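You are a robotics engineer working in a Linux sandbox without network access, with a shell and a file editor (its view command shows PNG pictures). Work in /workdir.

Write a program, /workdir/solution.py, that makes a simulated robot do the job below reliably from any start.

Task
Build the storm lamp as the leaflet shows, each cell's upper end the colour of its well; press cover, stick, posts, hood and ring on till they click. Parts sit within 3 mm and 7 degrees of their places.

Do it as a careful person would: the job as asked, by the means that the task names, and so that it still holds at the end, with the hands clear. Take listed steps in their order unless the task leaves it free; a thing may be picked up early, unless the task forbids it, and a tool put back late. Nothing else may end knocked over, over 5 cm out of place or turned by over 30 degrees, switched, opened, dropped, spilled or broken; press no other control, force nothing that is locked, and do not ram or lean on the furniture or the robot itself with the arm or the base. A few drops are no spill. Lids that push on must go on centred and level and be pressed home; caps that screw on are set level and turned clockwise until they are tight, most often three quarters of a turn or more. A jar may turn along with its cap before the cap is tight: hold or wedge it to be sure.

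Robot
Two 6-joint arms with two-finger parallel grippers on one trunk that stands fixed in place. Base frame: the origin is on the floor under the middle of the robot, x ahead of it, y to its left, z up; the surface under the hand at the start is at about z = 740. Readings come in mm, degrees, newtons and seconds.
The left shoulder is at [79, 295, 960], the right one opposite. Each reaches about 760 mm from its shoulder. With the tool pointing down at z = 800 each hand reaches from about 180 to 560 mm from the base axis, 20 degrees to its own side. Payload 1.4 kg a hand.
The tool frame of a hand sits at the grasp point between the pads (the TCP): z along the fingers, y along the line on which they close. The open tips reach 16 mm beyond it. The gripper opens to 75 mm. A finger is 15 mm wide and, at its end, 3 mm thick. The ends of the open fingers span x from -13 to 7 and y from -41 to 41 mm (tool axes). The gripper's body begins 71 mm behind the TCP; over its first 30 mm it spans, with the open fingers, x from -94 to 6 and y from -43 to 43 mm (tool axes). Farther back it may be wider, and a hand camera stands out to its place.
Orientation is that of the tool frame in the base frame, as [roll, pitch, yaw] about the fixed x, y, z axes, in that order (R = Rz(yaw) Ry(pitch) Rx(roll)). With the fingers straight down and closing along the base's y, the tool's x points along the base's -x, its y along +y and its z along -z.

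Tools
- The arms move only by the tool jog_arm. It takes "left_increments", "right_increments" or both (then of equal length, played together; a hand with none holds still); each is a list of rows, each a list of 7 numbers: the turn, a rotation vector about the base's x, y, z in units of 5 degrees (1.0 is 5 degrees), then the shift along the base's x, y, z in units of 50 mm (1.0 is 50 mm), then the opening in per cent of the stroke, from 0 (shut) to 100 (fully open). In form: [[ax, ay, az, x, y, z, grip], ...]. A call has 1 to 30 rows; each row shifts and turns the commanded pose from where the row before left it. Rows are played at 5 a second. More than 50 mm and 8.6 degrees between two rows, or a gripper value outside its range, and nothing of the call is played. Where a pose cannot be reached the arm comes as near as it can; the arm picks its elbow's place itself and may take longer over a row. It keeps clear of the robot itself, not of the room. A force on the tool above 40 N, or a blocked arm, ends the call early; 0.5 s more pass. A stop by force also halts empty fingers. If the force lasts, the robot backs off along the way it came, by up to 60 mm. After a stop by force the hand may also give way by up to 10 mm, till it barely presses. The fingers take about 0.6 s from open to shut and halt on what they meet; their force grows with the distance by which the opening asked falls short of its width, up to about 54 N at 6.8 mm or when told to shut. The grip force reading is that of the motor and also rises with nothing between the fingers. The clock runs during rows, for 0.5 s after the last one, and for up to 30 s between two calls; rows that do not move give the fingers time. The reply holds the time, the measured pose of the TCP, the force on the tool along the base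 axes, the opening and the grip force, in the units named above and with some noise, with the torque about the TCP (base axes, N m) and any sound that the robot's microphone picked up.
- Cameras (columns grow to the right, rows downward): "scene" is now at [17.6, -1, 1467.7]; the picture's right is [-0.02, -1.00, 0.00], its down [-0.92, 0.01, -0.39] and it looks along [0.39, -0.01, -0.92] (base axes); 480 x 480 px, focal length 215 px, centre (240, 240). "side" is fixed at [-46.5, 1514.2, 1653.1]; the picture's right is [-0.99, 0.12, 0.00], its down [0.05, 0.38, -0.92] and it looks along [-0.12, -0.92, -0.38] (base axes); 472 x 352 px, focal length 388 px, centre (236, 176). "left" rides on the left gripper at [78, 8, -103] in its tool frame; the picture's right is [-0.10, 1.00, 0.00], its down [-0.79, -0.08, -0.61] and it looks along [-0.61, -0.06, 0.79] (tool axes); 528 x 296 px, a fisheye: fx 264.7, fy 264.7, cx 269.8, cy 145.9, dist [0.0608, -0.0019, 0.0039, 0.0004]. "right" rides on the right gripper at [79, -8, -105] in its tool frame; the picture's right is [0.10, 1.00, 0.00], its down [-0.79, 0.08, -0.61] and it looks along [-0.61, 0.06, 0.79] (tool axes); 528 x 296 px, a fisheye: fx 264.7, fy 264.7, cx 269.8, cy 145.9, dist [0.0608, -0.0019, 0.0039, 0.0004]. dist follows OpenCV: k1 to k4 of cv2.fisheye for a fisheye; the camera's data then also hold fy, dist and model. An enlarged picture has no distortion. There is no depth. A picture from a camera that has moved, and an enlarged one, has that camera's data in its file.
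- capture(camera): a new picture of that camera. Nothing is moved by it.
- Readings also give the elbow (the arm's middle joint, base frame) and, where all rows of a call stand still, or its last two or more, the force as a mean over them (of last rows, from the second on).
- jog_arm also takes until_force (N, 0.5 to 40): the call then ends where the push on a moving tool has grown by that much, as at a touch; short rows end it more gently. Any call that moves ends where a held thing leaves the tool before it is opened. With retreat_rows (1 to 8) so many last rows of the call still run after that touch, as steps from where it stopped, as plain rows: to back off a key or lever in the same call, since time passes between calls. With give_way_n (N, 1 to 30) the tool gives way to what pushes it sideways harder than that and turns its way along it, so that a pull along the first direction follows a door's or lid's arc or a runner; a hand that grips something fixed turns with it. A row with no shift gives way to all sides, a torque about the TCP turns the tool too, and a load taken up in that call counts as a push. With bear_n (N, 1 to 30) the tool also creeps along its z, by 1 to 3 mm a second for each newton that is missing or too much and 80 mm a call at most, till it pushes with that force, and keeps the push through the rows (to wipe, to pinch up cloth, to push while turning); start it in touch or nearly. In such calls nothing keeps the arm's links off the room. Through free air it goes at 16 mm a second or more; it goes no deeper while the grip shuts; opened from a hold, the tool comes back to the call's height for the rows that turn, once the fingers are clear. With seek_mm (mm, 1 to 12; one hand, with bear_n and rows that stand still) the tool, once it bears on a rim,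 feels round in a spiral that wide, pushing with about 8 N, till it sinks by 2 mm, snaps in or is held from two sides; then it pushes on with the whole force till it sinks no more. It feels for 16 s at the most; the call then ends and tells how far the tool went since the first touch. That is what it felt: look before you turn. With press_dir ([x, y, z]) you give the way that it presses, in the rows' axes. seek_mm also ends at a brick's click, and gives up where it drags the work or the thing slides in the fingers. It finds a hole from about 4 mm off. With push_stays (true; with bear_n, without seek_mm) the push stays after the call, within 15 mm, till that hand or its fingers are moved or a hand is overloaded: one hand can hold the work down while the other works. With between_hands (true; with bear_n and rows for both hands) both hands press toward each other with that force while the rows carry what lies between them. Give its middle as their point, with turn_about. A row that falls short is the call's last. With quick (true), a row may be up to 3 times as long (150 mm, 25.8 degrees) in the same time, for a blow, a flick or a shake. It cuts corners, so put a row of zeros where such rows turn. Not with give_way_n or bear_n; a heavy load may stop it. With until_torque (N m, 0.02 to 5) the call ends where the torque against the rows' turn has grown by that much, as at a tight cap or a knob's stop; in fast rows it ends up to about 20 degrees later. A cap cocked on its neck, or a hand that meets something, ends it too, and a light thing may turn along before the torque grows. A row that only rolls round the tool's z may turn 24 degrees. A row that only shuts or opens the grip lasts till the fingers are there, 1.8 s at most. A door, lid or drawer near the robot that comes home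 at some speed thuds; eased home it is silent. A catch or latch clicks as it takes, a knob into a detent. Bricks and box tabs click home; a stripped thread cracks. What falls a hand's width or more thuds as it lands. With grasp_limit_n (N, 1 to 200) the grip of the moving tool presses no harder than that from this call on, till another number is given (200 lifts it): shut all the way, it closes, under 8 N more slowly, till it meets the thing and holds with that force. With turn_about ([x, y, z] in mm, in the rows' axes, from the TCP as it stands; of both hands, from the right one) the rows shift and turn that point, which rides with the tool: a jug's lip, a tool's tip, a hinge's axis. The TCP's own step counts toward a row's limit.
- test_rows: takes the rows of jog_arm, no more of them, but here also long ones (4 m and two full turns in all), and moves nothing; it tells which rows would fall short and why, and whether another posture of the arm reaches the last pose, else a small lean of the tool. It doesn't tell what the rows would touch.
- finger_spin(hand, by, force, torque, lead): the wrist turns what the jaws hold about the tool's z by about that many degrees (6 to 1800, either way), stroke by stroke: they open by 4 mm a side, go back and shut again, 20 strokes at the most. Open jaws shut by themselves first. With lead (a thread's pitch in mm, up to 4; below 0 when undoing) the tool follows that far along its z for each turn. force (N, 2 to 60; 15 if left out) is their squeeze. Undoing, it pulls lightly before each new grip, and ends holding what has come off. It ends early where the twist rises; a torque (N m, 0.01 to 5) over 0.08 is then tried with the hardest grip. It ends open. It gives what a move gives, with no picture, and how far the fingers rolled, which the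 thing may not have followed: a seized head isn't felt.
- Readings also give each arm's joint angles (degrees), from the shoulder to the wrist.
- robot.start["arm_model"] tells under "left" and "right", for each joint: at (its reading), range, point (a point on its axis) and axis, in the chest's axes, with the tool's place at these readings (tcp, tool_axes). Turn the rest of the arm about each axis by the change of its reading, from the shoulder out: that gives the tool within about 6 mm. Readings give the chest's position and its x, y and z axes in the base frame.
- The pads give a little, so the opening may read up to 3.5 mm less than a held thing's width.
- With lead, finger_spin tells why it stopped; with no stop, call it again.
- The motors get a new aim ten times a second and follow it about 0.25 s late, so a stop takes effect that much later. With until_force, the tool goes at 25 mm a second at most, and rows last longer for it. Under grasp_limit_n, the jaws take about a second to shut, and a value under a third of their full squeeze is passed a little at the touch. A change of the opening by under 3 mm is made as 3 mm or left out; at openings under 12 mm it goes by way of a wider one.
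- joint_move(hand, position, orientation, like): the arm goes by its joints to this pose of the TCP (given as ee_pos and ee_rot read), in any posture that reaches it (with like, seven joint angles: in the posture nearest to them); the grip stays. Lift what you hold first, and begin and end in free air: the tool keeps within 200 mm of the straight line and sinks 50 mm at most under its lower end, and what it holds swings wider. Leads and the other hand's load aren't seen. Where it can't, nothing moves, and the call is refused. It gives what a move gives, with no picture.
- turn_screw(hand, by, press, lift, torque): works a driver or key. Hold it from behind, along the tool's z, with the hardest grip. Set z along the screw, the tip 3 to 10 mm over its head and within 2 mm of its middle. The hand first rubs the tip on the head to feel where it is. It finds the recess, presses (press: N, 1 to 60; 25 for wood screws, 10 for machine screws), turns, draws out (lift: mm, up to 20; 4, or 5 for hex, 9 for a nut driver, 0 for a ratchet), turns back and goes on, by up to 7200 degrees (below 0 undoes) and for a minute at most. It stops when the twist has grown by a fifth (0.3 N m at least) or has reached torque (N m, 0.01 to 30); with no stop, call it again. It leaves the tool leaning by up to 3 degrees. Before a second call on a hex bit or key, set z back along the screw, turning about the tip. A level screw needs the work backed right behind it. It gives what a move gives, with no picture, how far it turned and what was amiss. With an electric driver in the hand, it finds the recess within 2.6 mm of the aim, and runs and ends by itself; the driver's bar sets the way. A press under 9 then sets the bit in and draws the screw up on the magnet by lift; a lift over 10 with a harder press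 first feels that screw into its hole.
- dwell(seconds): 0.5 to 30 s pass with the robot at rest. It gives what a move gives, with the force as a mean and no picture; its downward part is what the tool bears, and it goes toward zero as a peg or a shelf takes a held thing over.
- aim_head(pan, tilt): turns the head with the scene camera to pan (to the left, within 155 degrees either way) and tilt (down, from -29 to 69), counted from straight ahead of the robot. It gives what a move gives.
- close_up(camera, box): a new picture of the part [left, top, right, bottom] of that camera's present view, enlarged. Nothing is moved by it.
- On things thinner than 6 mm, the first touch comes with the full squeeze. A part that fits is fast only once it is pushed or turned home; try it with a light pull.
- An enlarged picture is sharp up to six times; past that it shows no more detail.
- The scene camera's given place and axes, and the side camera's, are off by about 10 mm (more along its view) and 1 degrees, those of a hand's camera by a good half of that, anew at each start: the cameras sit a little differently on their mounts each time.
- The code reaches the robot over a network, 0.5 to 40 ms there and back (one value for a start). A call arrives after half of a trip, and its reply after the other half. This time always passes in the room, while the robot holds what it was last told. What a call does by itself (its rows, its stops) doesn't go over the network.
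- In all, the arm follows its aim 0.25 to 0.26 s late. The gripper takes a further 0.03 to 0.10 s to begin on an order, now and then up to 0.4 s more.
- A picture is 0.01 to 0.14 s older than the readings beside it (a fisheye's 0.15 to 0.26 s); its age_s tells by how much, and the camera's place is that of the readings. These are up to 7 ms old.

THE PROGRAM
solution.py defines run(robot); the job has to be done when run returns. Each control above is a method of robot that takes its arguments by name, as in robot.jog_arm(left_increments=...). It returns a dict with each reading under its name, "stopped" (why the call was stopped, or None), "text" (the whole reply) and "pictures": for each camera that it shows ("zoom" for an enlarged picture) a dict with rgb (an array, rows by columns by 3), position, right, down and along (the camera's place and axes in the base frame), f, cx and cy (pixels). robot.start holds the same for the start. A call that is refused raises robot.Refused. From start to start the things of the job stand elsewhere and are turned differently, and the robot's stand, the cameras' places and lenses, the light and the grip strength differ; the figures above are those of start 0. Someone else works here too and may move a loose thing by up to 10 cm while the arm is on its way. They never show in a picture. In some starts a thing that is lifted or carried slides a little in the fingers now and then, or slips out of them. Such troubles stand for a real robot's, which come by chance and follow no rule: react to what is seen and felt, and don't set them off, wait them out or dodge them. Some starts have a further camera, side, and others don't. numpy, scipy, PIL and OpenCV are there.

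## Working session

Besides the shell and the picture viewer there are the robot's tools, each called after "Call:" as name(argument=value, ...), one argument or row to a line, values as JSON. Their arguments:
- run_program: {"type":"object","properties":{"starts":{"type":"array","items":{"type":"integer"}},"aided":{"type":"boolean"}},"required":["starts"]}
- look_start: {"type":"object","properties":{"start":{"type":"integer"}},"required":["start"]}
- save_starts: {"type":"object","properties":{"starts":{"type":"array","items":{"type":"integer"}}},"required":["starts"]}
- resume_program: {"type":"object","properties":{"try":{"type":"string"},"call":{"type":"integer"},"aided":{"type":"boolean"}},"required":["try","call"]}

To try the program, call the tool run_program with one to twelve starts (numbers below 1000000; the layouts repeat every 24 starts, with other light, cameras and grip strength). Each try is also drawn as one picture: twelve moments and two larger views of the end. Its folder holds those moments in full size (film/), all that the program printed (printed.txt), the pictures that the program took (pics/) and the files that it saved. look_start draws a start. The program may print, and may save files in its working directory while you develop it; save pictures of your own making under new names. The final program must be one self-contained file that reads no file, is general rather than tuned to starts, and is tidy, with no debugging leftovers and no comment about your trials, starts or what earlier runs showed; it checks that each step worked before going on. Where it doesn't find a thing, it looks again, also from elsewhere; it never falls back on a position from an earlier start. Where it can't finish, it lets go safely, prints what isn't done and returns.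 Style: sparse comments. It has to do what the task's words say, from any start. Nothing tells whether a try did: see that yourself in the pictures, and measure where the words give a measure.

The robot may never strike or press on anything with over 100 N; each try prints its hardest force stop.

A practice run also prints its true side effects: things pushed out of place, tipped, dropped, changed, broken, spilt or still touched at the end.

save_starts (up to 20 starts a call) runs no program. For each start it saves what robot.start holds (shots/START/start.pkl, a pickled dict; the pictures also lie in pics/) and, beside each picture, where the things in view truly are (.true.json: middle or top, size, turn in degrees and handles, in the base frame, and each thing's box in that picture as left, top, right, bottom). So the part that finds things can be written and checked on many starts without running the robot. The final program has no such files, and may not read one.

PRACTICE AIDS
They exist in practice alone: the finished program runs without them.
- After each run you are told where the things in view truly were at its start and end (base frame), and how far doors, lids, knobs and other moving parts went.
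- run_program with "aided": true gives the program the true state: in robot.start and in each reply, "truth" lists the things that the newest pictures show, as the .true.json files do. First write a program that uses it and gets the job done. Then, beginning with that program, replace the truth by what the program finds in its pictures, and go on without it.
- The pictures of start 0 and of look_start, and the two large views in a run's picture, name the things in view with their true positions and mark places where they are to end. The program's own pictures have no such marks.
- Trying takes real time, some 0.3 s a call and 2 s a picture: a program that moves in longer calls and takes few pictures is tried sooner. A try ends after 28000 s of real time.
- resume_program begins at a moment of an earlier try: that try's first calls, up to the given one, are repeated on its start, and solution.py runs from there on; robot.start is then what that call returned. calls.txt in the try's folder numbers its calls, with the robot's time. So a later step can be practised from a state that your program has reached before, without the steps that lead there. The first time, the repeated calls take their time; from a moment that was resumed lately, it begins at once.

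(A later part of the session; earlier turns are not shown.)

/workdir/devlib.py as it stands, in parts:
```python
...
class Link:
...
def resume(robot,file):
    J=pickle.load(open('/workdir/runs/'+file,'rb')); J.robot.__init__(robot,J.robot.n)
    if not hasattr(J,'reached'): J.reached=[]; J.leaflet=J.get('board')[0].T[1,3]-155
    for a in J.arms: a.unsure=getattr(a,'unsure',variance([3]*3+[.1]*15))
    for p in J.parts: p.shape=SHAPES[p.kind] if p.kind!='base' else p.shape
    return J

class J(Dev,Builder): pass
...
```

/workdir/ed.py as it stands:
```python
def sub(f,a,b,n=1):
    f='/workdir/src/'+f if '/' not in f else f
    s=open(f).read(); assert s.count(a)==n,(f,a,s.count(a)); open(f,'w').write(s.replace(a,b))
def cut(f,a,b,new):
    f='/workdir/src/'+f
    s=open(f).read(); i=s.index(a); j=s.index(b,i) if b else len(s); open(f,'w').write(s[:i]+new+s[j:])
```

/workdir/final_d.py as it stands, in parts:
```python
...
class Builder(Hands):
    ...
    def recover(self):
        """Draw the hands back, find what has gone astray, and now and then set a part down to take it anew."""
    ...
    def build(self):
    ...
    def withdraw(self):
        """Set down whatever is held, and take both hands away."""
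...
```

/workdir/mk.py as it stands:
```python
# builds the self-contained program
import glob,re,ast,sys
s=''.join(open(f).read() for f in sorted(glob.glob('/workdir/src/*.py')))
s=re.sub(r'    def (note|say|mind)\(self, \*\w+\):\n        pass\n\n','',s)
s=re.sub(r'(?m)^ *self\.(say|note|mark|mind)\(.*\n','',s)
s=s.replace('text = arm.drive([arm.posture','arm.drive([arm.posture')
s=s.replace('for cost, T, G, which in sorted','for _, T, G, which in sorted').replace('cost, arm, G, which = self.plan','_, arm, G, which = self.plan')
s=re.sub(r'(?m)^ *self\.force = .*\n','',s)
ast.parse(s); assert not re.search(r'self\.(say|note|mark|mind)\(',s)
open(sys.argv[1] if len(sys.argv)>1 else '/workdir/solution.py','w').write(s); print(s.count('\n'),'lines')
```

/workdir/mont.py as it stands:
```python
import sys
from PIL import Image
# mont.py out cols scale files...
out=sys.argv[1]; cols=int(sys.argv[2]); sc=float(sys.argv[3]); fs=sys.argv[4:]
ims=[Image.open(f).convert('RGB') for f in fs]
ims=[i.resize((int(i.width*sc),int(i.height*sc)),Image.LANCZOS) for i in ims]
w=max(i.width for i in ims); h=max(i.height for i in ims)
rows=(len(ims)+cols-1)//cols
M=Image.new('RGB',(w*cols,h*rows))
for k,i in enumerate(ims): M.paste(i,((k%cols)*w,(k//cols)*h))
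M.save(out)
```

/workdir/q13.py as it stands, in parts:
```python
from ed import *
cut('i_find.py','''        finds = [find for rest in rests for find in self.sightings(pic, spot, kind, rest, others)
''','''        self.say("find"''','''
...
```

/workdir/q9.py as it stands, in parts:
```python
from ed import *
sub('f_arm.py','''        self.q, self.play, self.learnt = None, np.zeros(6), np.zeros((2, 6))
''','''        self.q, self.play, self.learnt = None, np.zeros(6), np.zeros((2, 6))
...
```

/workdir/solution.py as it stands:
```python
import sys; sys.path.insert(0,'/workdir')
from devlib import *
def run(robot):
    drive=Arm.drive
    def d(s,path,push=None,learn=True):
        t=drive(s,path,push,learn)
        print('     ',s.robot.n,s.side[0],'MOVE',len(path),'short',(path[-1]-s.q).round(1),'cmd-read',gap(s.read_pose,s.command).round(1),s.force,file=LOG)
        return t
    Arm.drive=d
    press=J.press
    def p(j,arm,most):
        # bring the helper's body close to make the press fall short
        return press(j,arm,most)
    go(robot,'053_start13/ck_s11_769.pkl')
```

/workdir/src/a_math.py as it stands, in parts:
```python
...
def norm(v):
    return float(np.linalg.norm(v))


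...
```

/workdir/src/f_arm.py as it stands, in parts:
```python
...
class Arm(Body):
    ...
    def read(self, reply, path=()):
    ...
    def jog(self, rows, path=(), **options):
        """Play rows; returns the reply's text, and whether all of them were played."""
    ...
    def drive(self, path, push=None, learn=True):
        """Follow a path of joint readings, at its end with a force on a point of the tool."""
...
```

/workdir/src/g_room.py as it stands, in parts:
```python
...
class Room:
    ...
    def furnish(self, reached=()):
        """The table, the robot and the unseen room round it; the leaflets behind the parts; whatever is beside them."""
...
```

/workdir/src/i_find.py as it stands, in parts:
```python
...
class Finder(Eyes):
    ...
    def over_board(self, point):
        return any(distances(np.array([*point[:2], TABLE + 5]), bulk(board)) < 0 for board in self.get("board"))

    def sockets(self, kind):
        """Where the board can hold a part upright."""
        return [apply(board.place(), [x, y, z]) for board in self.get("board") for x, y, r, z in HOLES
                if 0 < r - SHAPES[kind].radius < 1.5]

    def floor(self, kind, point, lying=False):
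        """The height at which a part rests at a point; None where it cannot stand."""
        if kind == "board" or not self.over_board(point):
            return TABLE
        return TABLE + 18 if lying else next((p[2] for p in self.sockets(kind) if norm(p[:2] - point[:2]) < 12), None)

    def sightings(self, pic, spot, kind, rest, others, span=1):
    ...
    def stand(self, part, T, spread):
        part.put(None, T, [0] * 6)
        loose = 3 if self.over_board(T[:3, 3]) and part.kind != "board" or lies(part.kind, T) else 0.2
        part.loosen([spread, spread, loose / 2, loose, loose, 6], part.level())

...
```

Call:
resume_program(
  try="053_start13",
  call=769,
  aided=true,
)

```text
start 13: the program ran to its end; ended at 1457 s after 132 calls; force stops 0; side effects: none; picture: runs/056_start13/film.png
truly, at the start (base frame, mm): lamp base middle [402.0, -92.0, 757.0], turned -70.0 degrees; lamp cell middle [523.0, 184.0, 765.0], turned -13.0 degrees; lamp cell middle [391.0, 203.0, 765.0], turned 43.0 degrees; lamp cell middle [315.0, 20.0, 770.0], turned 90.0 degrees; lamp cell middle [380.0, 20.0, 770.0], turned 90.0 degrees; reflector middle [451.0, -365.0, 753.0], turned 131.0 degrees; clear globe middle [470.0, -464.0, 784.0], turned 63.0 degrees; cell cover middle [343.0, -234.0, 770.0], turned -135.0 degrees; light stick middle [515.0, 100.0, 781.0], turned -90.0 degrees; guard post middle [450.0, 100.0, 798.0], turned -90.0 degrees; guard post middle [450.0, 20.0, 798.0], turned -90.0 degrees; lamp hood middle [474.0, -218.0, 756.0], turned -4.0 degrees; carrying ring middle [527.0, -107.0, 748.0], turned 27.0 degrees; cross divider middle [310.0, 385.0, 782.0], turned -90.0 degrees; cross divider middle [362.0, 385.0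, 782.0], turned -90.0 degrees; cross divider middle [414.0, 385.0, 782.0], turned -90.0 degrees
truly, at the end (base frame, mm): lamp base middle [396.0, -92.0, 757.0], turned -70.0 degrees; clear globe middle [397.0, -92.0, 851.0], turned 92.0 degrees; cell cover middle [396.0, -92.0, 796.0], turned -69.0 degrees; guard post middle [382.0, -55.0, 856.0], turned -129.0 degrees; guard post middle [411.0, -129.0, 856.0], turned -9.0 degrees; lamp hood middle [396.0, -92.0, 912.0], turned -69.0 degrees; carrying ring middle [396.0, -92.0, 949.0], turned -69.0 degrees; cross divider middle [362.0, 385.0, 782.0], turned -90.0 degrees; cross divider middle [414.0, 385.0, 782.0], turned -90.0 degrees; cross divider middle [310.0, 385.0, 782.0], turned -90.0 degrees; short mould wall middle [470.0, 385.0, 771.0], turned -90.0 degrees; short drying block middle [420.0, 385.0, 749.0], turned -90.0 degrees; short mould wall middle [528.0, 385.0, 771.0], turned -90.0 degrees; picnic box leaflet middle [676.0, 339.0, 873.0], turned 90.0 degrees; skimming bowl leaflet middle [676.0, -535.0, 873.0], turned 90.0 degrees
DONE 896
troubles: ['789 TROUBLE the ring is not where it should be']
```

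```bash
cd /workdir && cp final_c.py solution.py; grep " r MOVE\|STOP\|plan\|width\|TROU" runs/056_start13/log.txt | cut -c1-200 | head -40; grep -h "width\|TROUBLE" runs/054_start13/log.txt | head; for d in runs/05[3]*/ runs/04[25]*/ runs/035*/ runs/037*/; do echo $d $(awk '/===== s11/{f=1} f&&/width/{printf "%s ",$3}' $d/log.txt); done
```

```text
769 plan ring 7.67 left 30.95
      771 r MOVE 23 short [ -2.    5.9 -15.9  10.4   9.    0.5] cmd-read [-1.9 -0.8 -1.8  0.1 -0.6  0.1] [-0.7  1.5 -0.2]
788 width 18.60
789 STOP stopped in row 13 (left hand): the held thing left the tool; the commanded pose is now the measured one
789 TROUBLE the ring is not where it should be
      796 r MOVE 11 short [-0.  -0.1 -0.2  0.2 -0.4 -0.1] cmd-read [-2.9  0.4 -3.2 -0.2 -0.7  0.1] [-1.2  0.3 -0.5]
      799 r MOVE 8 short [ 0.1 -0.6  0.7 -0.7 -0.1  0.2] cmd-read [-3.   0.  -2.6 -0.3 -0.7 -0. ] [-0.8  0.5  0.1]
800 plan ring 7.61 left 21.48
817 width 19.40
819 plan pass 9.61 right 10.00 [ 387.8   66.7 1021.8]
      821 r MOVE 14 short [-0.1  0.4 -0.5  0.5  0.3 -0.1] cmd-read [-1.1 -0.1 -0.5 -0.1 -0.2  0.1] [-1.3 -0.3 -1.3]
      827 r MOVE 20 short [ 0.2  0.1  0.4 -0.4 -0.1 -0.2] cmd-read [-1.3  0.1  0.4 -0.  -0.3 -0.3] [-0.6  0.1  0.9]
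      830 r MOVE 2 short [-0.  -0.1 -0.   0.4  0.1 -0.1] cmd-read [-2.9 -0.8 -0.4  0.1 -0.4 -0.2] [-1.2 -0.7 -1.6]
      831 r MOVE 8 short [ 0.1  0.  -0.4  0.9 -0.1  0.1] cmd-read [-3.1 -0.9  0.   0.1 -0.2 -0.2] [ 0.6 -0.5 -1.8]
      834 r MOVE 9 short [ 0.1  0.1 -0.1  0.2  0.3  0.1] cmd-read [-3.6  0.2  0.6 -0.2 -0.5 -0.3] [-1.4 -0.9  0. ]
837 width 42.90
      843 r MOVE 61 short [ 0.1 -0.1 -0.1  0.3 -0.   0. ] cmd-read [-0.3  0.  -2.4 -0.  -0.3 -0.1] [-4.6 -2.4  0.5]
      849 r MOVE 2 short [ 0.  -0.4  0.3  0.2  0.   0.2] cmd-read [ 0.8 -0.3 -2.8 -0.  -0.2 -0.1] [3.4 1.3 0.6]
      850 r MOVE 2 short [ 0.  -0.   0.   0.4  0.  -0. ] cmd-read [ 0.9 -0.4 -1.8  0.   0.   0. ] [1.7 1.7 0.7]
      851 r MOVE 2 short [-0.   0.  -0.   0.3 -0.   0. ] cmd-read [ 0.5 -0.7 -1.8  0.  -0.   0. ] [4.4 3.  3.4]
      852 r MOVE 2 short [ 0.  -0.   0.   0.1  0.  -0. ] cmd-read [ 0.1 -0.2 -1.7  0.  -0.1  0. ] [1.9 0.9 1.3]
      855 r MOVE 4 short [ 0.4  0.  -0.2 -0.3 -0.3 -0.2] cmd-read [-1.9  1.7 -2.   0.1 -0.7 -0.1] [1.9 1.3 0.4]
      858 r MOVE 2 short [ 0.   0.1 -0.1 -0.3  0.3  0.1] cmd-read [-2.3  0.9 -1.6 -0.3 -0.6 -0. ] [0.2 1.2 0.5]
      859 r MOVE 2 short [-0.  -0.1  0.2 -0.  -0.   0. ] cmd-read [-0.4 -0.3 -1.4 -0.  -0.3  0.1] [0.8 0.5 0.4]
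      860 r MOVE 2 short [-0.  -0.   0.1 -0.  -0.  -0.1] cmd-read [-0.8 -0.  -1.5  0.  -0.3  0.1] [-0.4 -0.3 -0.1]
      861 r MOVE 2 short [-0.1  0.2 -0.   0.   0.  -0. ] cmd-read [-0.6 -0.5 -0.3 -0.  -0.1  0.1] [-0.8 -0.5 -0.5]
      862 r MOVE 2 short [0. 0. 0. 0. 0. 0.] cmd-read [-0.7  0.  -1.3 -0.  -0.3  0. ] [-1.4 -1.7 -0.5]
      865 r MOVE 2 short [0.  0.1 0.  0.1 0.  0. ] cmd-read [ 0.  -0.  -0.7  0.  -0.   0. ] [1.5 0.5 0.2]
      866 r MOVE 2 short [ 0.   0.  -0.1  0.  -0.2  0.1] cmd-read [-1.  -0.4 -1.4  0.2 -0.3 -0. ] [2.2 0.5 1.4]
      867 r MOVE 2 short [ 0.1 -0.1  0.1 -0.1 -0.1  0.2] cmd-read [-0.7  0.  -1.4  0.1 -0.3 -0.2] [-0.8 -0.7  0.4]
      868 r MOVE 2 short [-0.  -0.   0.1 -0.  -0.   0.1] cmd-read [-0.6 -0.3 -1.4 -0.  -0.2 -0.1] [-2.9 -1.6 -0.6]
      869 r MOVE 2 short [-0.   0.  -0.   0.  -0.  -0.1] cmd-read [-0.8 -0.2 -1.4  0.  -0.2  0.2] [-1.5 -1.4 -1.2]
      872 r MOVE 2 short [-0.   0.2 -0.1  0.1 -0.   0.1] cmd-read [-0.4 -0.4 -0.4  0.  -0.1 -0.1] [-0.8 -1.1  0.7]
      873 r MOVE 2 short [ 0.1 -0.   0.  -0.  -0.1 -0.1] cmd-read [-0.6  0.5 -1.2  0.1 -0.3 -0. ] [-3.  -2.2  0.9]
      874 r MOVE 2 short [-0.   0.  -0.  -0.1 -0.1  0. ] cmd-read [-1.1 -0.5 -1.   0.1 -0.3 -0. ] [-1.4 -1.1  0.5]
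      875 r MOVE 2 short [-0.   0.  -0.  -0.  -0.   0.3] cmd-read [-0.8 -0.4 -1.2  0.1 -0.2 -0.2] [-0.9 -0.8  0. ]
      876 r MOVE 2 short [ 0.  -0.   0.   0.   0.   0.1] cmd-read [-0.7 -0.1 -1.2  0.1 -0.2 -0.1] [-2.  -0.4 -0.7]
      879 r MOVE 2 short [-0.1  0.1 -0.2  0.1  0.   0.2] cmd-read [-1.2 -0.6 -1.1  0.  -0.2 -0.1] [-2.4 -0.9 -0.4]
      880 r MOVE 2 short [ 0.1 -0.  -0.   0.1  0.   0.1] cmd-read [-0.1  0.3 -1.3  0.  -0.1 -0.2] [0.3 0.1 0.3]
      881 r MOVE 2 short [ 0.   0.  -0.  -0.  -0.  -0.1] cmd-read [-0.7  0.1 -1.3  0.1 -0.2  0.1] [-1.2  1.1  1.1]
787 width 18.30
812 width 0.00
814 TROUBLE the ring was not handed over
838 width 0.00
840 TROUBLE the ring was not handed over
runs/053_start13/ 14.80 18.80 0.00 19.10 0.00 0.00 19.10 0.00 42.90
runs/053_start2/
runs/053_start20/ 18.50 42.50
runs/053_start23/ 19.40 41.00
runs/053_start7/ 18.50 42.30
runs/053_start88/ 18.70 42.40
runs/042_start19/ 19.00 42.90
runs/042_start2/ 18.70 42.50
runs/045_start12/ 18.60 42.60 40.80
runs/045_start19/ 19.00 42.90 42.90
runs/045_start43/ 18.60 42.60 41.00
runs/045_start5/ 19.20 41.60 43.00
runs/035_start48/ 18.60 42.50
runs/035_start49/ 18.50 42.50
runs/035_start50/ 18.90 42.90
runs/035_start51/ 18.50 42.30
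runs/035_start52/ 18.50 42.50
runs/035_start53/ 18.90 42.30
runs/035_start54/ 18.60 42.60
runs/035_start55/ 18.50 42.30
runs/035_start56/ 18.40 42.40
runs/035_start57/ 18.70 42.50
runs/035_start58/ 19.00 42.60
runs/035_start59/ 18.30 42.50
runs/037_start10/ 18.40 42.40
runs/037_start17/ 18.50 41.10
runs/037_start21/ 18.50 42.50
runs/037_start5/ 18.90 43.00
```

```bash
cd /workdir && sed -n 596,1060p runs/053_start2/log.txt | grep -v "^    \| view " | cut -c1-150 | head -150; cat runs/053_start2/printed.txt | tail -5
```

```text
579 ===== s8 t=163
579 plan post 0.48 left 10.06
589 width 8.50
593 INJECT drop post [365.  99. 786.]
595 TROUBLE the post is not where it should be
603 find post [364.8  98.9] 0.08 [485.8 207.1 740. ] 0.00 0.38 [376.5 199.9 889.7] 23.47
606 pin post 1 [371.  227.2 896.5] 39.53
611 pin post 1 [371.  227.2 896.5] 39.53
616 pin post 1 [371.  227.2 896.5] 39.53
617 find post [390. 200.] 0.31 [375.3  95.2 740. ] 0.00 0.33 [461.5 111.1 780.2] 64.54
620 inspect post [np.float64(0.17)] post
625 inspect post [np.float64(0.19), np.float64(0.1)] post
630 inspect post [] None
635 inspect post [] None
640 pin post 1 [453.3 114.1 785.9] 66.38
645 pin post 1 [453.3 114.1 785.9] 66.38
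650 pin post 1 [453.3 114.1 785.9] 66.38
653 find post [390.  40.] 0.24 [380.6  99.5 740. ] 0.00 0.40 [444.6 -19.9 786.4] 72.95
656 pin post 1 [466.6 -18.1 772.7] 53.96
661 pin post 1 [466.6 -18.1 772.7] 53.96
666 pin post 1 [466.6 -18.1 772.7] 53.96
669 find post [230.  40.] 0.11 [217.5  -2.7 745. ] 90.00 0.36 [350.2  82.2 733.9] 26.97
672 pin post 1 [342.6  87.  732.8] 16.34
677 pin post 1 [342.6  87.  732.8] 16.34
682 pin post 1 [342.6  87.  732.8] 16.34
685 find post [230. 200.] 0.26 [243.5 225.2 763. ] 90.00 0.27 [307.4 238.5 780.3] 76.81
688 find post [550.  40.] 0.24 [490.9  77.2 745. ] 90.00 0.29 [577.6 -48.7 743.3] 47.39
693 pin post 0 [592.  -67.2 747.8] 46.24
698 pin post 0 [592.  -67.2 747.8] 46.24
701 find post [550. 200.] 0.16 [683.7 157.6 745. ] 90.00 0.27 [633.7 239.3 735.9] 49.87
706 find post [ 390. -120.] 0.20 [ 491.6 -172.6  745. ] 90.00 0.34 [ 316.1 -171.3  809.1] 20.23
709 pin post 1 [ 314.7 -189.8  810.8] 34.99
712 pin post 1 [ 314.7 -189.8  810.8] 34.99
717 pin post 1 [ 314.7 -189.8  810.8] 34.99
720 find post [ 230. -120.] 0.16 [257.6 -31.2 740. ] 0.00 0.27 [ 278.9 -132.5  905.3] 48.14
723 pin post 0 [ 290.1 -136.5  894.9] 45.55
726 pin post 0 [ 290.1 -136.5  894.9] 45.55
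727 find post [ 550. -120.] 0.23 [ 487.5 -212.7  745. ] 90.00 0.23 [481.9  13.3 763. ] 47.69
728 find post [ 550. -280.] 0.22 [ 484.2 -210.6  745. ] 90.00 0.23 [ 496.2 -149.9  729.5] 57.86
731 find post [390. 360.] 0.19 [378.8 400.1 745. ] 90.00 0.31 [434.2 348.5 793.4] 73.82
734 pin post 0 [434.2 348.5 793.4] 73.82
737 pin post 1 [435.5 330.4 786.7] 81.52
740 pin post 1 [439.4 336.3 779.8] 83.20
743 find post [230. 360.] 0.31 [291.1 408.7 745. ] 90.00 0.33 [291.3 395.6 765.4] 93.20
746 inspect post [np.float64(0.23), np.float64(0.22)] post
749 inspect post [np.float64(0.19), np.float64(0.18)] post
752 inspect post [np.float64(0.19), np.float64(0.17)] post
755 inspect post [np.float64(0.19), np.float64(0.18)] post
758 pin post 0 [302.  392.9 767.9] 90.69
761 pin post 0 [302.  392.9 767.9] 90.69
764 find post [550. 360.] 0.17 [489.4 409.2 745. ] 90.00 0.40 [470.8 433.5 710.3] 45.94
767 pin post 1 [474.1 431.8 715.8] 54.02
770 pin post 1 [475.1 425.7 727.5] 51.90
773 pin post 1 [475.1 425.7 727.5] 51.90
776 find post [ 390. -280.] 0.19 [ 487.6 -220.6  745. ] 90.00 0.27 [ 300.6 -186.   718.6] 3.46
779 find post [ 230. -280.] 0.15 [ 158.6 -275.1  745. ] 90.00 0.23 [ 169.3 -173.4  827.6] 92.31
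780 find post [ 390. -440.] 0.07 [ 486.1 -319.3  740. ] 0.00 0.28 [ 422.2 -430.9  796.3] 70.41
783 pin post 0 [ 422.2 -430.9  796.3] 70.41
786 pin post 0 [ 422.2 -430.9  796.3] 70.41
789 find post [ 230. -440.] 0.18 [ 155.1 -478.5  740. ] 0.00 0.15 [ 142.  -554.2  772.5] 89.80
792 find post [ 550. -440.] 0.11 [ 597.7 -340.5  745. ] 90.00 0.14 [ 663.8 -367.   766.2] 42.14
796 find post [364.8  98.9] 0.23 [366.6 111.  740. ] 0.00 0.35 [402.1  93.  844. ] 64.03
801 pin post 0 [416.1 112.1 847.2] 59.95
806 pin post 0 [416.1 112.1 847.2] 59.95
809 find post [340. 110.] 0.25 [364.5 113.3 749. ] 0.00 0.31 [302.3 249.9 822.3] 68.45
812 pin post 0 [302.3 249.9 822.3] 68.45
815 pin post 0 [302.3 249.9 822.3] 68.45
818 find post [500. 110.] 0.20 [497.5  35.2 745. ] 90.00 0.43 [609.8  44.3 745.1] 50.03
823 pin post 0 [609.8  44.3 745.1] 50.03
828 pin post 0 [609.8  44.3 745.1] 50.03
833 find post [340. -50.] 0.09 [401.6 -60.2 745. ] 90.00 0.34 [253.9  -9.  798.1] 36.60
836 pin post 0 [253.9  -9.  798.1] 36.60
842 pin post 1 [246.8 -21.8 812.5] 45.60
848 pin post 1 [246.8 -21.8 812.5] 45.60
851 find post [340. 270.] 0.23 [388.8 229.8 763. ] 90.00 0.31 [292.5 257.2 773.9] 73.15
854 pin post 0 [267.3 244.  768. ] 71.93
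857 pin post 0 [267.3 244.  768. ] 71.93
860 find post [180. 110.] 0.20 [146.1 172.9 745. ] 90.00 0.27 [138.2 217.9 735.3] 60.76
865 pin post 0 [138.2 217.9 735.3] 60.76
870 pin post 0 [138.2 217.9 735.3] 60.76
875 find post [500. -50.] 0.33 [491.4  42.7 745. ] 90.00 0.34 [510.9 -28.9 706.1] 52.20
880 inspect post [np.float64(0.21), np.float64(0.21)] post
885 inspect post [np.float64(0.22), np.float64(0.21)] post
890 inspect post [np.float64(0.28), np.float64(0.28)] post
890 plan post inf None None
890 TROUBLE the post is not where it should be
896 find post [492.2  51.4] 0.23 [493.3  58.3 745. ] 90.00 0.28 [605.1 -53.  735.7] 51.64
901 pin post 1 [609.  -78.9 730.8] 41.68
906 pin post 1 [609.  -78.9 730.8] 41.68
911 pin post 2 [605.2 -85.3 743. ] 40.73
911 plan post 1.19 left 49.58
917 TROUBLE the post is not where it should be
923 find post [574.8 -75.6] 0.22 [ 591.1 -145.2  745. ] 90.00 0.23 [614.8 -59.1 724.4] 41.19
924 find post [550.  40.] 0.16 [491.9  65.9 745. ] 90.00 0.28 [595.1  68.7 724.8] 41.97
929 pin post 0 [627.9  52.5 746.1] 47.88
934 pin post 0 [627.9  52.5 746.1] 47.88
937 find post [ 550. -120.] 0.25 [ 585.9 -134.8  745. ] 90.00 0.26 [614.3 -90.8 704.3] 38.70
938 find post [ 230. -280.] 0.12 [ 138.3 -297.3  745. ] 90.00 0.21 [ 164.8 -253.3  775.2] 94.30
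941 find post [ 390. -120.] 0.20 [ 495.1 -119.8  745. ] 90.00 0.33 [ 381.9 -207.4  721.7] 40.80
944 pin post 0 [ 381.9 -207.4  721.7] 40.80
950 pin post 0 [ 381.9 -207.4  721.7] 40.80
953 find post [ 550. -280.] 0.20 [ 489.1 -135.9  745. ] 90.00 0.21 [ 510.7 -159.8  707.6] 48.53
954 find post [ 550. -440.] 0.16 [ 521.1 -319.3  745. ] 90.00 0.15 [ 540.5 -320.6  733.8] 68.18
957 find post [390.  40.] 0.28 [371.4  97.1 740. ] 0.00 0.35 [435.  124.4 806.8] 45.68
960 inspect post [np.float64(0.26), np.float64(0.21)] post
965 inspect post [np.float64(0.17)] post
970 inspect post [np.float64(0.22), np.float64(0.12)] post
975 inspect post [np.float64(0.16)] post
980 pin post 1 [438.6 118.5 816.9] 58.88
985 pin post 1 [438.6 118.5 816.9] 58.88
990 pin post 1 [438.6 118.5 816.9] 58.88
993 find post [ 390. -280.] 0.19 [ 490.6 -117.3  745. ] 90.00 0.37 [ 337.7 -146.5  737. ] 44.86
998 pin post 0 [ 337.7 -146.5  737. ] 44.86
1001 pin post 0 [ 337.7 -146.5  737. ] 44.86
1002 find post [ 390. -440.] 0.14 [ 470.3 -413.7  745. ] 90.00 0.19 [ 412.9 -384.9  828.6] 94.74
1005 find post [550. 200.] 0.22 [492.3 202.2 745. ] 90.00 0.25 [495.1 103.3 735.7] 94.46
1006 find post [230.  40.] 0.21 [349.9   5.7 740. ] 0.00 0.27 [198.4 -35.9 809. ] 42.36
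1009 find post [390. 200.] 0.25 [366.5 231.2 763. ] 90.00 0.25 [375.8 236.1 753.2] 72.44
1012 find post [ 230. -120.] 0.13 [247.  -50.7 745. ] 90.00 0.28 [286.6 -20.8 783.4] 43.76
1015 pin post 0 [286.6 -20.8 783.4] 43.76
1020 pin post 0 [286.6 -20.8 783.4] 43.76
1023 find post [550. 360.] 0.15 [502.3 402.3 745. ] 90.00 0.27 [473.9 407.5 747.5] 51.69
1024 find post [390. 360.] 0.22 [285.7 409.  745. ] 90.00 0.30 [379.3 398.3 759. ] 49.92
1027 pin post 0 [379.3 398.3 759. ] 49.92
1030 pin post 0 [376.3 394.7 762. ] 53.80
1033 find post [230. 200.] 0.30 [196.  179.6 745. ] 90.00 0.28 [198.8 229.7 740.2] 82.35
1036 inspect post [np.float64(0.08), np.float64(0.08)] post
1041 inspect post [] None
1046 inspect post [] None
1049 inspect post [np.float64(0.18), np.float64(0.18)] post
1054 pin post 1 [204.1 223.6 742.2] 76.86
1057 pin post 1 [204.1 223.6 742.2] 76.86
1062 pin post 1 [204.1 223.6 742.2] 76.86
1065 find post [ 230. -440.] 0.16 [ 151.1 -465.7  740. ] 0.00 0.22 [ 360.  -430.   732.8] 12.45
1068 find post [230. 360.] 0.19 [261.  451.3 740. ] 0.00 0.31 [194.4 242.9 750.6] 48.95
1071 pin post 1 [194.5 234.1 752.7] 49.30
1074 pin post 1 [194.5 234.1 752.7] 49.30
1077 pin post 1 [194.5 234.1 752.7] 49.30
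1080 find post [574.8 -75.6] 0.29 [ 492.5 -125.6  745. ] 90.00 0.39 [ 577.5 -187.2  756.2] 55.37
1085 pin post 1 [ 495.4 -173.6  725.2] 43.59
1091 pin post 1 [ 495.4 -173.6  725.2] 43.59
1097 pin post 1 [ 495.4 -173.6  725.2] 43.59
1100 inspect post [np.float64(0.3), np.float64(0.27)] post
1100 plan post 3.61 right 0.00
1109 TROUBLE the post is not where it should be
1113 find post [ 491.7 -170.9] 0.21 [ 494.9 -212.7  745. ] 90.00 0.20 [561.1 -45.4 774.4] 93.85
1114 find post [ 390. -280.] 0.17 [ 499.7 -120.1  745. ] 90.00 0.21 [ 406.3 -397.1  745.9] 26.60
1115 find post [ 230. -280.] 0.15 [ 141.2 -318.9  745. ] 90.00 0.22 [ 167.6 -289.5  776.4] 91.00
1118 find post [ 550. -120.] 0.22 [592.9 -45.5 745. ] 90.00 0.22 [ 509.8 -133.8  717.1] 22.06
1121 find post [ 390. -120.] 0.18 [ 500.9 -120.8  745. ] 90.00 0.35 [ 314.9 -144.9  833.5] 14.20
FAILED 1223 the post is not home: the post is not where it should be
troubles: ['154 TROUBLE the right arm was stopped', '166 TROUBLE the right arm was stopped', '474 TROUBLE the globe is not where it should be', '595 TROUBLE the post is not where it should be', '890 TROUBLE the post is not where it should be', '917 TROUBLE the post is not where it should be']
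```

```bash
cd /workdir && grep -n "TRUTH\|STOP" runs/053_start2/log.txt | cut -c1-250; ls runs/053_start2/pics | awk -F_ '$1>=596 && $1<=690' | tr '\n' ' '; grep -n "TRUTH post\|guard post" runs/053_start2/log.txt | head
```

```text
36:83 TRUTH carrying ring [394.0, 45.0, 783.0] 100
38:86 TRUTH carrying ring [387.0, 40.0, 783.0] 101
99:154 STOP right hand out of reach, approached as far as the arm can: row 1 (row 1: the arm would meet the robot's body; 
105:166 STOP right hand out of reach, approached as far as the arm can: row 5 (row 5: the arm would meet the robot's body; 
500:473 TRUTH clear globe [268.0, -122.0, 769.0] 90
502:474 TRUTH clear globe [252.0, -158.0, 769.0] 90
1022:1195 TRUTH guard post [350.0, -57.0, 745.0] 90
597_zoom.json 597_zoom.png 598_zoom.json 598_zoom.png 604_zoom.json 604_zoom.png 605_zoom.json 605_zoom.png 611_zoom.json 611_zoom.png 612_zoom.json 612_zoom.png 619_zoom.json 619_zoom.png 620_zoom.json 620_zoom.png 625_zoom.json 625_zoom.png 626_zoom.json 626_zoom.png 629_zoom.json 629_zoom.png 630_zoom.json 630_zoom.png 633_left.json 633_left.png 634_zoom.json 634_zoom.png 637_zoom.json 637_zoom.png 639_zoom.json 639_zoom.png 642_zoom.json 642_zoom.png 655_zoom.json 655_zoom.png 658_zoom.json 658_zoom.png 663_zoom.json 663_zoom.png 668_zoom.json 668_zoom.png 669_zoom.json 669_zoom.png 672_zoom.json 672_zoom.png 677_zoom.json 677_zoom.png 683_zoom.json 683_zoom.png 688_zoom.json 688_zoom.png 1022:1195 TRUTH guard post [350.0, -57.0, 745.0] 90
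```

```bash
cd /workdir && ls runs/053_start2/ov | awk '$0>="0596" && $0<="0700"' | tr '\n' ' '; cd runs/053_start2; python ../../mont.py ../../m.png 4 0.72 pics/{597,598,604,605,619,620,625,626,655,658,668,669}_zoom.png
```

```text
0606.jpg 0611.jpg 0616.jpg 0640.jpg 0645.jpg 0650.jpg 0656.jpg 0661.jpg 0666.jpg 0672.jpg 0677.jpg 0682.jpg 0693.jpg 0698.jpg 
```

View /workdir/m.png

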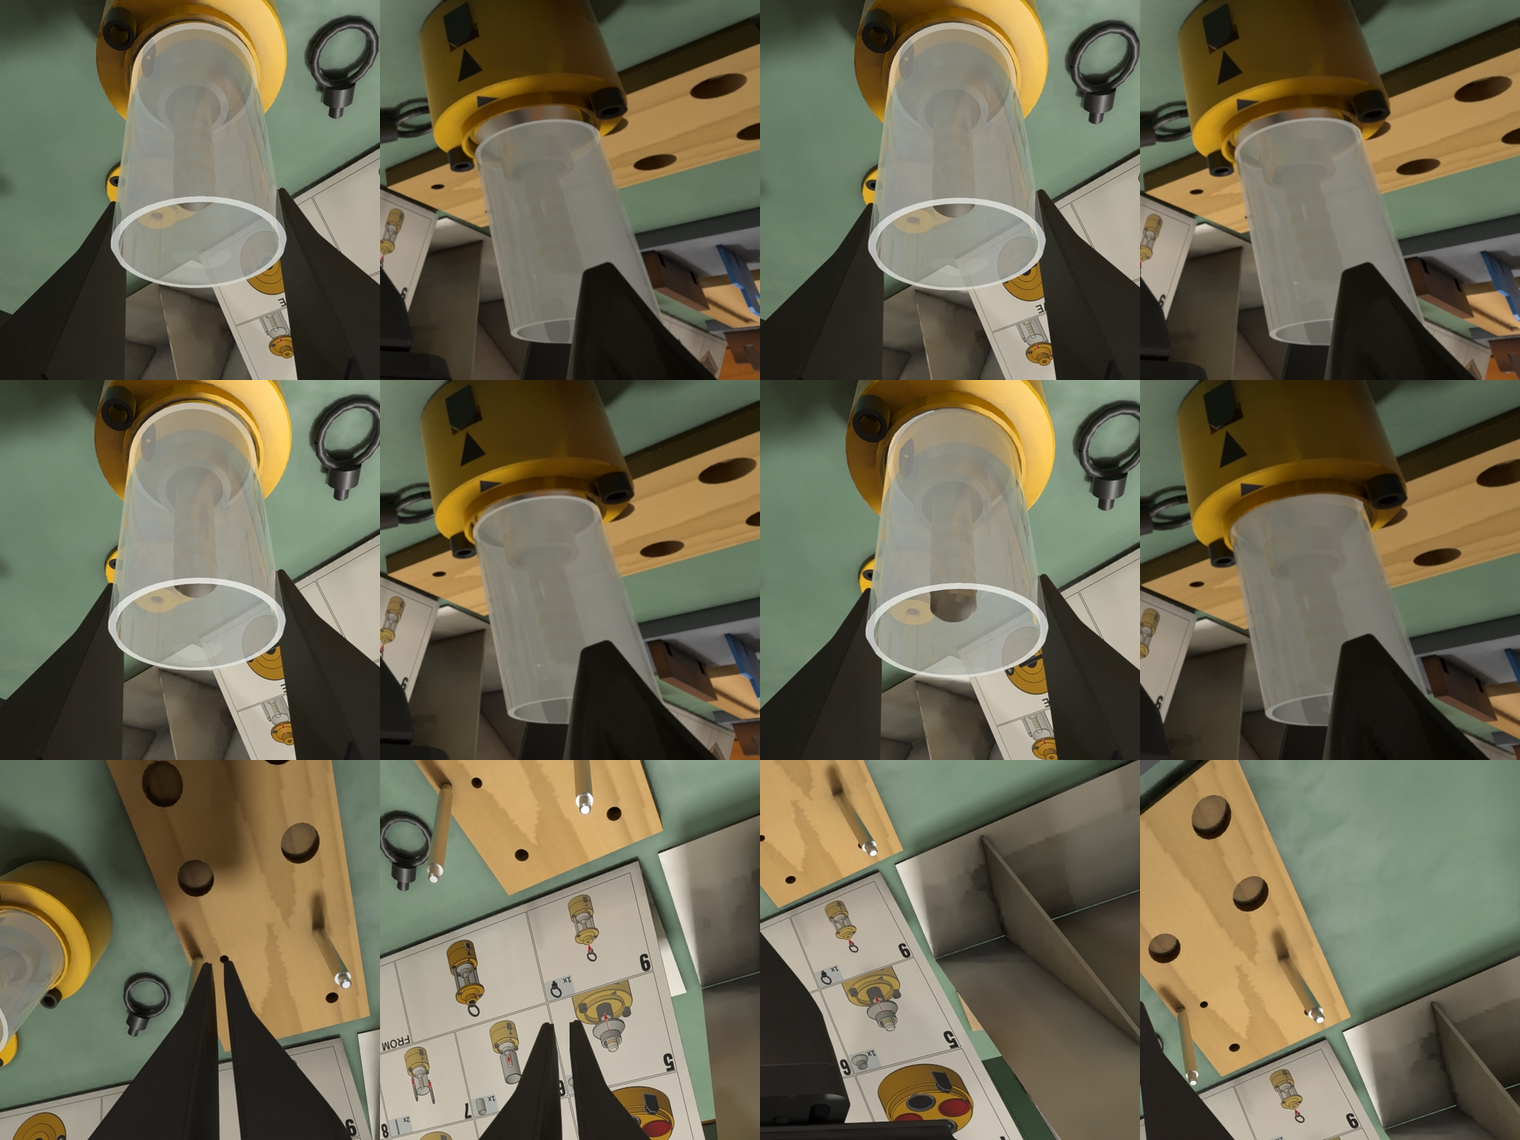

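```bash
cd /workdir && grep -n "self.area\b" src/g_room.py | head -4; grep -n "floor(" src/*.py; python - <<'E'
from ed import *
sub('i_find.py','''        """The height at which a part rests at a point; None where it cannot stand."""
        if kind == "board" or not self.over_board(point):
            return TABLE
        return TABLE + 18 if lying else next((p[2] for p in self.sockets(kind) if norm(p[:2] - point[:2]) < 12), None)
''','''        """The height at which a part rests at a point. On the board's top there are only parts that have fallen."""
        if kind == "board" or not self.over_board(point):
            return TABLE
        top = None if self.area is None and not lying else TABLE + 18
        return next((p[2] for p in self.sockets(kind) if not lying and norm(p[:2] - point[:2]) < 12), top)
''')
E
sed -n 590,600p runs/053_start2/calls.txt; cat > solution.py <<'E'
import sys; sys.path.insert(0,'/workdir')
from devlib import *
def run(robot):
    j=resume(robot,'053_start2/ck_s8_579.pkl'); j.robot.n=595; j.furnish()
    for a in j.arms: a.read(robot.start); a.command=a.read_pose; a.opening=a.width
    part=j.todo[0][0]; part.T=at(365,99,786); j.astray=[part]; j.attempt=1
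    try: j.recover(); j.build(); print('DONE',j.robot.n)
    except Trouble as e: print('FAILED',e)
    j.withdraw()
E
```

```text
100:        self.area, self.reached, self.leaflet = None, [], None
114:        if self.area is None:
119:        bounds = np.vstack([self.area, *(points - [16, 0] for points in self.reached)])
src/i_find.py:52:    def floor(self, kind, point, lying=False):
src/i_find.py:66:            return at(*point[:2], self.floor(kind, point, lying) or TABLE, yaw) @ rest
src/i_find.py:80:        rough = sorted([r for r in rough if self.floor(kind, r[1], lying)], key=lambda r: -r[0])[:3]
src/i_find.py:161:        self.parts = [part for part in self.parts if self.floor(part.kind, part.T[:3, 3], lies(part.kind, part.T))]
590 952.0 s jog_arm
591 952.0 s close_up
592 952.4 s test_rows
593 955.1 s jog_arm
594 956.4 s jog_arm
595 958.5 s jog_arm
596 960.0 s jog_arm
597 964.0 s jog_arm
598 967.9 s jog_arm
599 967.9 s test_rows
600 971.6 s jog_arm
```

Call:
resume_program(
  try="053_start2",
  call=595,
  aided=true,
)

```text
start 2: the program ran to its end; ended at 1333 s after 233 calls; force stops 0; side effects: none; picture: runs/057_start2/film.png
truly, at the start (base frame, mm): lamp base middle [290.0, 1.0, 757.0], turned 1.0 degrees; lamp cell middle [222.0, 307.0, 765.0], turned -135.0 degrees; lamp cell middle [317.0, 296.0, 765.0], turned 71.0 degrees; lamp cell middle [223.0, 123.0, 770.0], turned 92.0 degrees; lamp cell middle [288.0, 125.0, 770.0], turned 92.0 degrees; reflector middle [224.0, -344.0, 753.0], turned 79.0 degrees; clear globe middle [416.0, -261.0, 784.0], turned -140.0 degrees; cell cover middle [230.0, -157.0, 770.0], turned -114.0 degrees; light stick middle [421.0, 209.0, 781.0], turned -88.0 degrees; guard post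 middle [356.0, 207.0, 798.0], turned -88.0 degrees; guard post middle [358.0, 127.0, 798.0], turned -88.0 degrees; lamp hood middle [371.0, -145.0, 756.0], turned 11.0 degrees; carrying ring middle [396.0, 43.0, 748.0], turned -86.0 degrees; lamp parts board middle [322.0, 166.0, 749.0], turned -88.0 degrees; storm lamp leaflet middle [574.0, 2.0, 873.0], turned -90.0 degrees; cross divider middle [314.0, 485.0, 782.0], turned -90.0 degrees
truly, at the end (base frame, mm): lamp base middle [289.0, 0.0, 757.0], turned 1.0 degrees; lamp cell middle [271.0, -18.0, 771.0], turned -119.0 degrees; lamp cell middle [307.0, 19.0, 771.0], turned 118.0 degrees; lamp cell middle [308.0, -18.0, 771.0], turned 137.0 degrees; lamp cell middle [270.0, 18.0, 771.0], turned 76.0 degrees; clear globe middle [290.0, 1.0, 851.0], turned -154.0 degrees; cell cover middle [289.0, 1.0, 796.0], turned 1.0 degrees; guard post middle [250.0, 0.0, 856.0], turned -74.0 degrees; guard post middle [329.0, 1.0, 856.0], turned -51.0 degrees; lamp hood middle [289.0, 1.0, 912.0], turned 1.0 degrees; carrying ring middle [289.0, 1.0, 949.0], turned 1.0 degrees; skimming bowl leaflet middle [576.0, -435.0, 873.0], turned 90.0 degrees; short mould wall middle [370.0, 485.0, 771.0], turned -90.0 degrees; cross divider middle [314.0, 485.0, 782.0], turned -90.0 degrees; short mould wall middle [428.0, 485.0, 771.0], turned -90.0 degrees; picnic box leaflet middle [576.0, 439.0, 873.0], turned 90.0 degrees
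DONE 823
```

```bash
cd /workdir; grep -v "^    \| view " runs/057_start2/log.txt | cut -c1-140 | head -30; python mk.py && python mk.py final_e.py && python lint.py solution.py; wc -l solution.py; cmp solution.py final_e.py; diff final_d.py final_e.py
```

```text
603 find post [365.  99.] 0.09 [494.1 207.4 740. ] 0.00 0.39 [372.6 199.1 895.3] 24.48
606 pin post 0 [373.5 214.7 895.8] 40.20
611 pin post 1 [366.8 225.1 913.5] 38.96
616 pin post 1 [366.8 225.1 913.5] 38.96
619 find post [390.  40.] 0.37 [365.3  99.9 758. ] 0.00 0.33 [348.6  57.6 846.1] 59.59
622 inspect post [np.float64(0.37)] post
622 ===== s8 t=12
622 plan post 0.51 left 9.72
634 width 8.50
644   off [ 0.7  1.6 28.1  0.3 -0.2  0.1] [ 0.6  0.6 -0.5]
647 turn 0 47.788258 47.788258
650   off [ 0.7 -0.9 12.4 -0.  -0.2  0.1] [ 0.3  1.9 -2. ]
653   off [ 1.1 -0.  12.3  0.1 -0.3 -1.1] [ 1.5 -2.   0.3]
657   off [-0.3 -0.3 12.3  0.1 -0.  -1.2] [ 1.8 -2.5  0.3]
660   off [-0.3 -0.1 12.4  0.1 -0.1 -1.5] [1.1 0.7 0. ]
663   off [-0.6 -0.1  1.6  0.2  0.  -0.2] [ 1.  -1.4  0. ]
664 press 6 [-0.5 -0.   0.6  0.1 -0.  -0.1] [ 1.9 -1.2  5.1] 
665 press 12 [ 0.4  0.5 -0.7  0.2 -0.2 -0.1] [ 2.  -1.2 10.9] heard: snap
668   off [-0.1 -0.  -0.3  0.2 -0.  -0. ] [ 0.9 -0.2  0.9]
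672   off [-0.1 -0.  -0.   0.1  0.   0. ] [-1.2  1.2 -0.9]
672 left at [-0.1 -0.  -0.   0.1  0.   0. ] True
672 ===== s9 t=21
672 plan post 1.29 left 20.09
681 width 8.50
691   off [-1.6  1.3 27.3  0.5  0.2 -0.2] [-0.2 -0.2 -0.9]
695 turn 0 81.272964 81.272964
698   off [ 0.2  0.5 12.3  0.2 -0.2  0.3] [-0.3  0.1 -0.2]
701   off [ 0.2  0.  12.3  0.1 -0.2  0.6] [ 1.4 -1.4  0.4]
704   off [-0.4  0.   1.7  0.1  0.1 -0.5] [-1.2 -0.8  0. ]
705 press 6 [-0.7  0.2  0.8  0.1  0.2 -0.2] [-0.   0.7  4.1] 
2348 lines
2348 lines
unused def run 2340
unused const _
long []
blank runs [] trailing []
2348 solution.py
9a10
> import re
832c833,844
<         return rows, last
---
>         return rows
> 
>     def advance(self, rows, text):
>         """Take the commanded pose along the rows, up to where one has fallen short."""
>         steps = np.array(rows)[:, :6].reshape(-1, 2, 3) * [[5], [50]]
>         short = re.search(r"row (\d+):.* short by ([\d.]+) mm and ([\d.]+) degrees", text)
>         if short:
>             steps = steps[:int(short[1])]
>             for step, by in zip(steps[-1], (short[3], short[2])):
>                 step *= max(0, 1 - float(by) / (norm(step) + 1e-9))
>         for spin, shift in steps:
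>             self.command = pose(turn(spin) @ self.command[:3, :3], self.command[:3, 3] + shift)
847c859
<         rows = self.rows(commands[::-1][::len(path) // 24 + 1][::-1])[0]
---
>         rows = self.rows(commands[::-1][::len(path) // 24 + 1][::-1])
854a867
>             self.advance(rows[i:i + 30], reply["text"])
862c875
<             self.command = self.read_pose
---
>             self.command = self.read_pose if reply["stopped"] else self.command
874,875c887
<         rows, self.command = self.rows([*commands, *[commands[-1]] * 3, *ease])
<         text, whole = self.jog(rows, path)
---
>         text, whole = self.jog(self.rows([*commands, *[commands[-1]] * 3, *ease]), path)
879c891
<             self.learn(np.clip(path[-1] - self.q, -0.7, 0.7), way)
---
>             self.learn(path[-1] - self.q, way)
883a896,898
>         if np.abs(short[:3]).max() > 4 and norm(self.force) < 7:
>             self.command = self.chain.shoulder @ self.chain.pose(self.q + self.lag(self.q, 0))
>             return
887c902
<         d, self.unsure = gain @ short[way != 0], P - gain @ H @ P
---
>         d, self.unsure = gain @ short[way != 0].clip(-0.7, 0.7), P - gain @ H @ P
1355c1370
<         """The height at which a part rests at a point; None where it cannot stand."""
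---
>         """The height at which a part rests at a point. On the board's top there are only parts that have fallen."""
1358c1373,1374
<         return TABLE + 18 if lying else next((p[2] for p in self.sockets(kind) if norm(p[:2] - point[:2]) < 12), None)
---
>         top = None if self.area is None and not lying else TABLE + 18
>         return next((p[2] for p in self.sockets(kind) if not lying and norm(p[:2] - point[:2]) < 12), top)
```

```bash
cd /workdir && python - <<'E'
from ed import *
sub('f_arm.py','''            self.command = self.read_pose if reply["stopped"] else self.command
''','''            if reply["stopped"] or "short by" not in reply["text"]:
                self.command = self.read_pose
''')
E
python mk.py final_e.py; cat > solution.py <<'E'
import sys,re; sys.path.insert(0,'/workdir')
from devlib import *
def run(robot):
    j=J(Link(robot)); L,R=j.arms
    def test(arm,row,n,name):
        q0=arm.q.copy()
        text,whole=arm.jog([list(row)+[100]]*n)
        path=list(np.linspace(arm.q,q0,12)[1:]); arm.drive(path,learn=False)
        print(name,whole,re.findall(r'row \d+:.*',text),'back: short',(q0-arm.q).round(1))
    test(R,(0,0,0,0,.95,0),10,'across')
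    test(L,(0,0,0,.95,0,0),10,'far')
    test(R,(0,0,0,-.9,0,-.3),10,'body')
    test(L,(0,0,1.6,0,0,0),25,'roll')
    test(L,(0,0,.7,0,0,0),50,'roll, second call')
E
```

```text
2349 lines
```

Call:
run_program(
  starts=[13],
  aided=true,
)

```text
start 13: the program ran to its end; ended at 44 s after 14 calls; force stops 0; side effects: none; picture: runs/058_start13/film.png
truly, at the start (base frame, mm): lamp base middle [402.0, -92.0, 757.0], turned -70.0 degrees; lamp cell middle [523.0, 184.0, 765.0], turned -13.0 degrees; lamp cell middle [391.0, 203.0, 765.0], turned 43.0 degrees; lamp cell middle [315.0, 20.0, 770.0], turned 90.0 degrees; lamp cell middle [380.0, 20.0, 770.0], turned 90.0 degrees; reflector middle [451.0, -365.0, 753.0], turned 131.0 degrees; clear globe middle [470.0, -464.0, 784.0], turned 63.0 degrees; cell cover middle [343.0, -234.0, 770.0], turned -135.0 degrees; light stick middle [515.0, 100.0, 781.0], turned -90.0 degrees; guard post middle [450.0, 100.0, 798.0], turned -90.0 degrees; guard post middle [450.0, 20.0, 798.0], turned -90.0 degrees; lamp hood middle [474.0, -218.0, 756.0], turned -4.0 degrees; carrying ring middle [527.0, -107.0, 748.0], turned 27.0 degrees; cross divider middle [310.0, 385.0, 782.0], turned -90.0 degrees; cross divider middle [362.0, 385.0, 782.0], turned -90.0 degrees; cross divider middle [414.0, 385.0, 782.0], turned -90.0 degrees
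truly, at the end (base frame, mm): lamp base middle [402.0, -92.0, 757.0], turned -70.0 degrees; lamp cell middle [523.0, 184.0, 765.0], turned -13.0 degrees; lamp cell middle [391.0, 203.0, 765.0], turned 43.0 degrees; lamp cell middle [315.0, 20.0, 770.0], turned 90.0 degrees; lamp cell middle [380.0, 20.0, 770.0], turned 90.0 degrees; reflector middle [451.0, -365.0, 753.0], turned 131.0 degrees; clear globe middle [470.0, -464.0, 784.0], turned 63.0 degrees; cell cover middle [343.0, -234.0, 770.0], turned -135.0 degrees; light stick middle [515.0, 100.0, 781.0], turned -90.0 degrees; guard post middle [450.0, 100.0, 798.0], turned -90.0 degrees; guard post middle [450.0, 20.0, 798.0], turned -90.0 degrees; lamp hood middle [474.0, -218.0, 756.0], turned -4.0 degrees; carrying ring middle [527.0, -107.0, 748.0], turned 27.0 degrees; cross divider middle [310.0, 385.0, 782.0], turned -90.0 degrees; cross divider middle [362.0, 385.0, 782.0], turned -90.0 degrees; cross divider middle [414.0, 385.0, 782.0], turned -90.0 degrees
across False ['row 6: joint 4 at its end (1 is at the shoulder); short by 20.0 mm and 0.0 degrees)'] back: short [-0.2  0.4 -0.  -0.1  0.2  0.3]
far False ['row 4: joint 4 at its end (1 is at the shoulder); short by 33.0 mm and 0.0 degrees)'] back: short [-0.3  0.5 -0.4  0.2 -0.1  0.4]
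body False ["row 5: the arm would meet the robot's body; short by 41.0 mm and 0.0 degrees)"] back: short [-0.2  0.1 -0.6  0.7  0.1  0.1]
roll False ['row 20: joint 6 at its end (1 is at the shoulder); short by 1.0 mm and 8.0 degrees)'] back: short [-0.5 -0.   0.  -0.1 -0.1  0.2]
roll, second call False ['row 15: joint 6 at its end (1 is at the shoulder); short by 1.0 mm and 3.0 degrees)'] back: short [-0.2  0.3 -0.8 -0.  -0.3  1.3]
```

```bash
cd /workdir && python mk.py && cmp solution.py final_e.py && python lint.py solution.py && grep -n "devlib\|open(\|pickle\|\.say\|truth" solution.py
```

```text
2349 lines
unused def run 2341
unused const _
long []
blank runs [] trailing []
```

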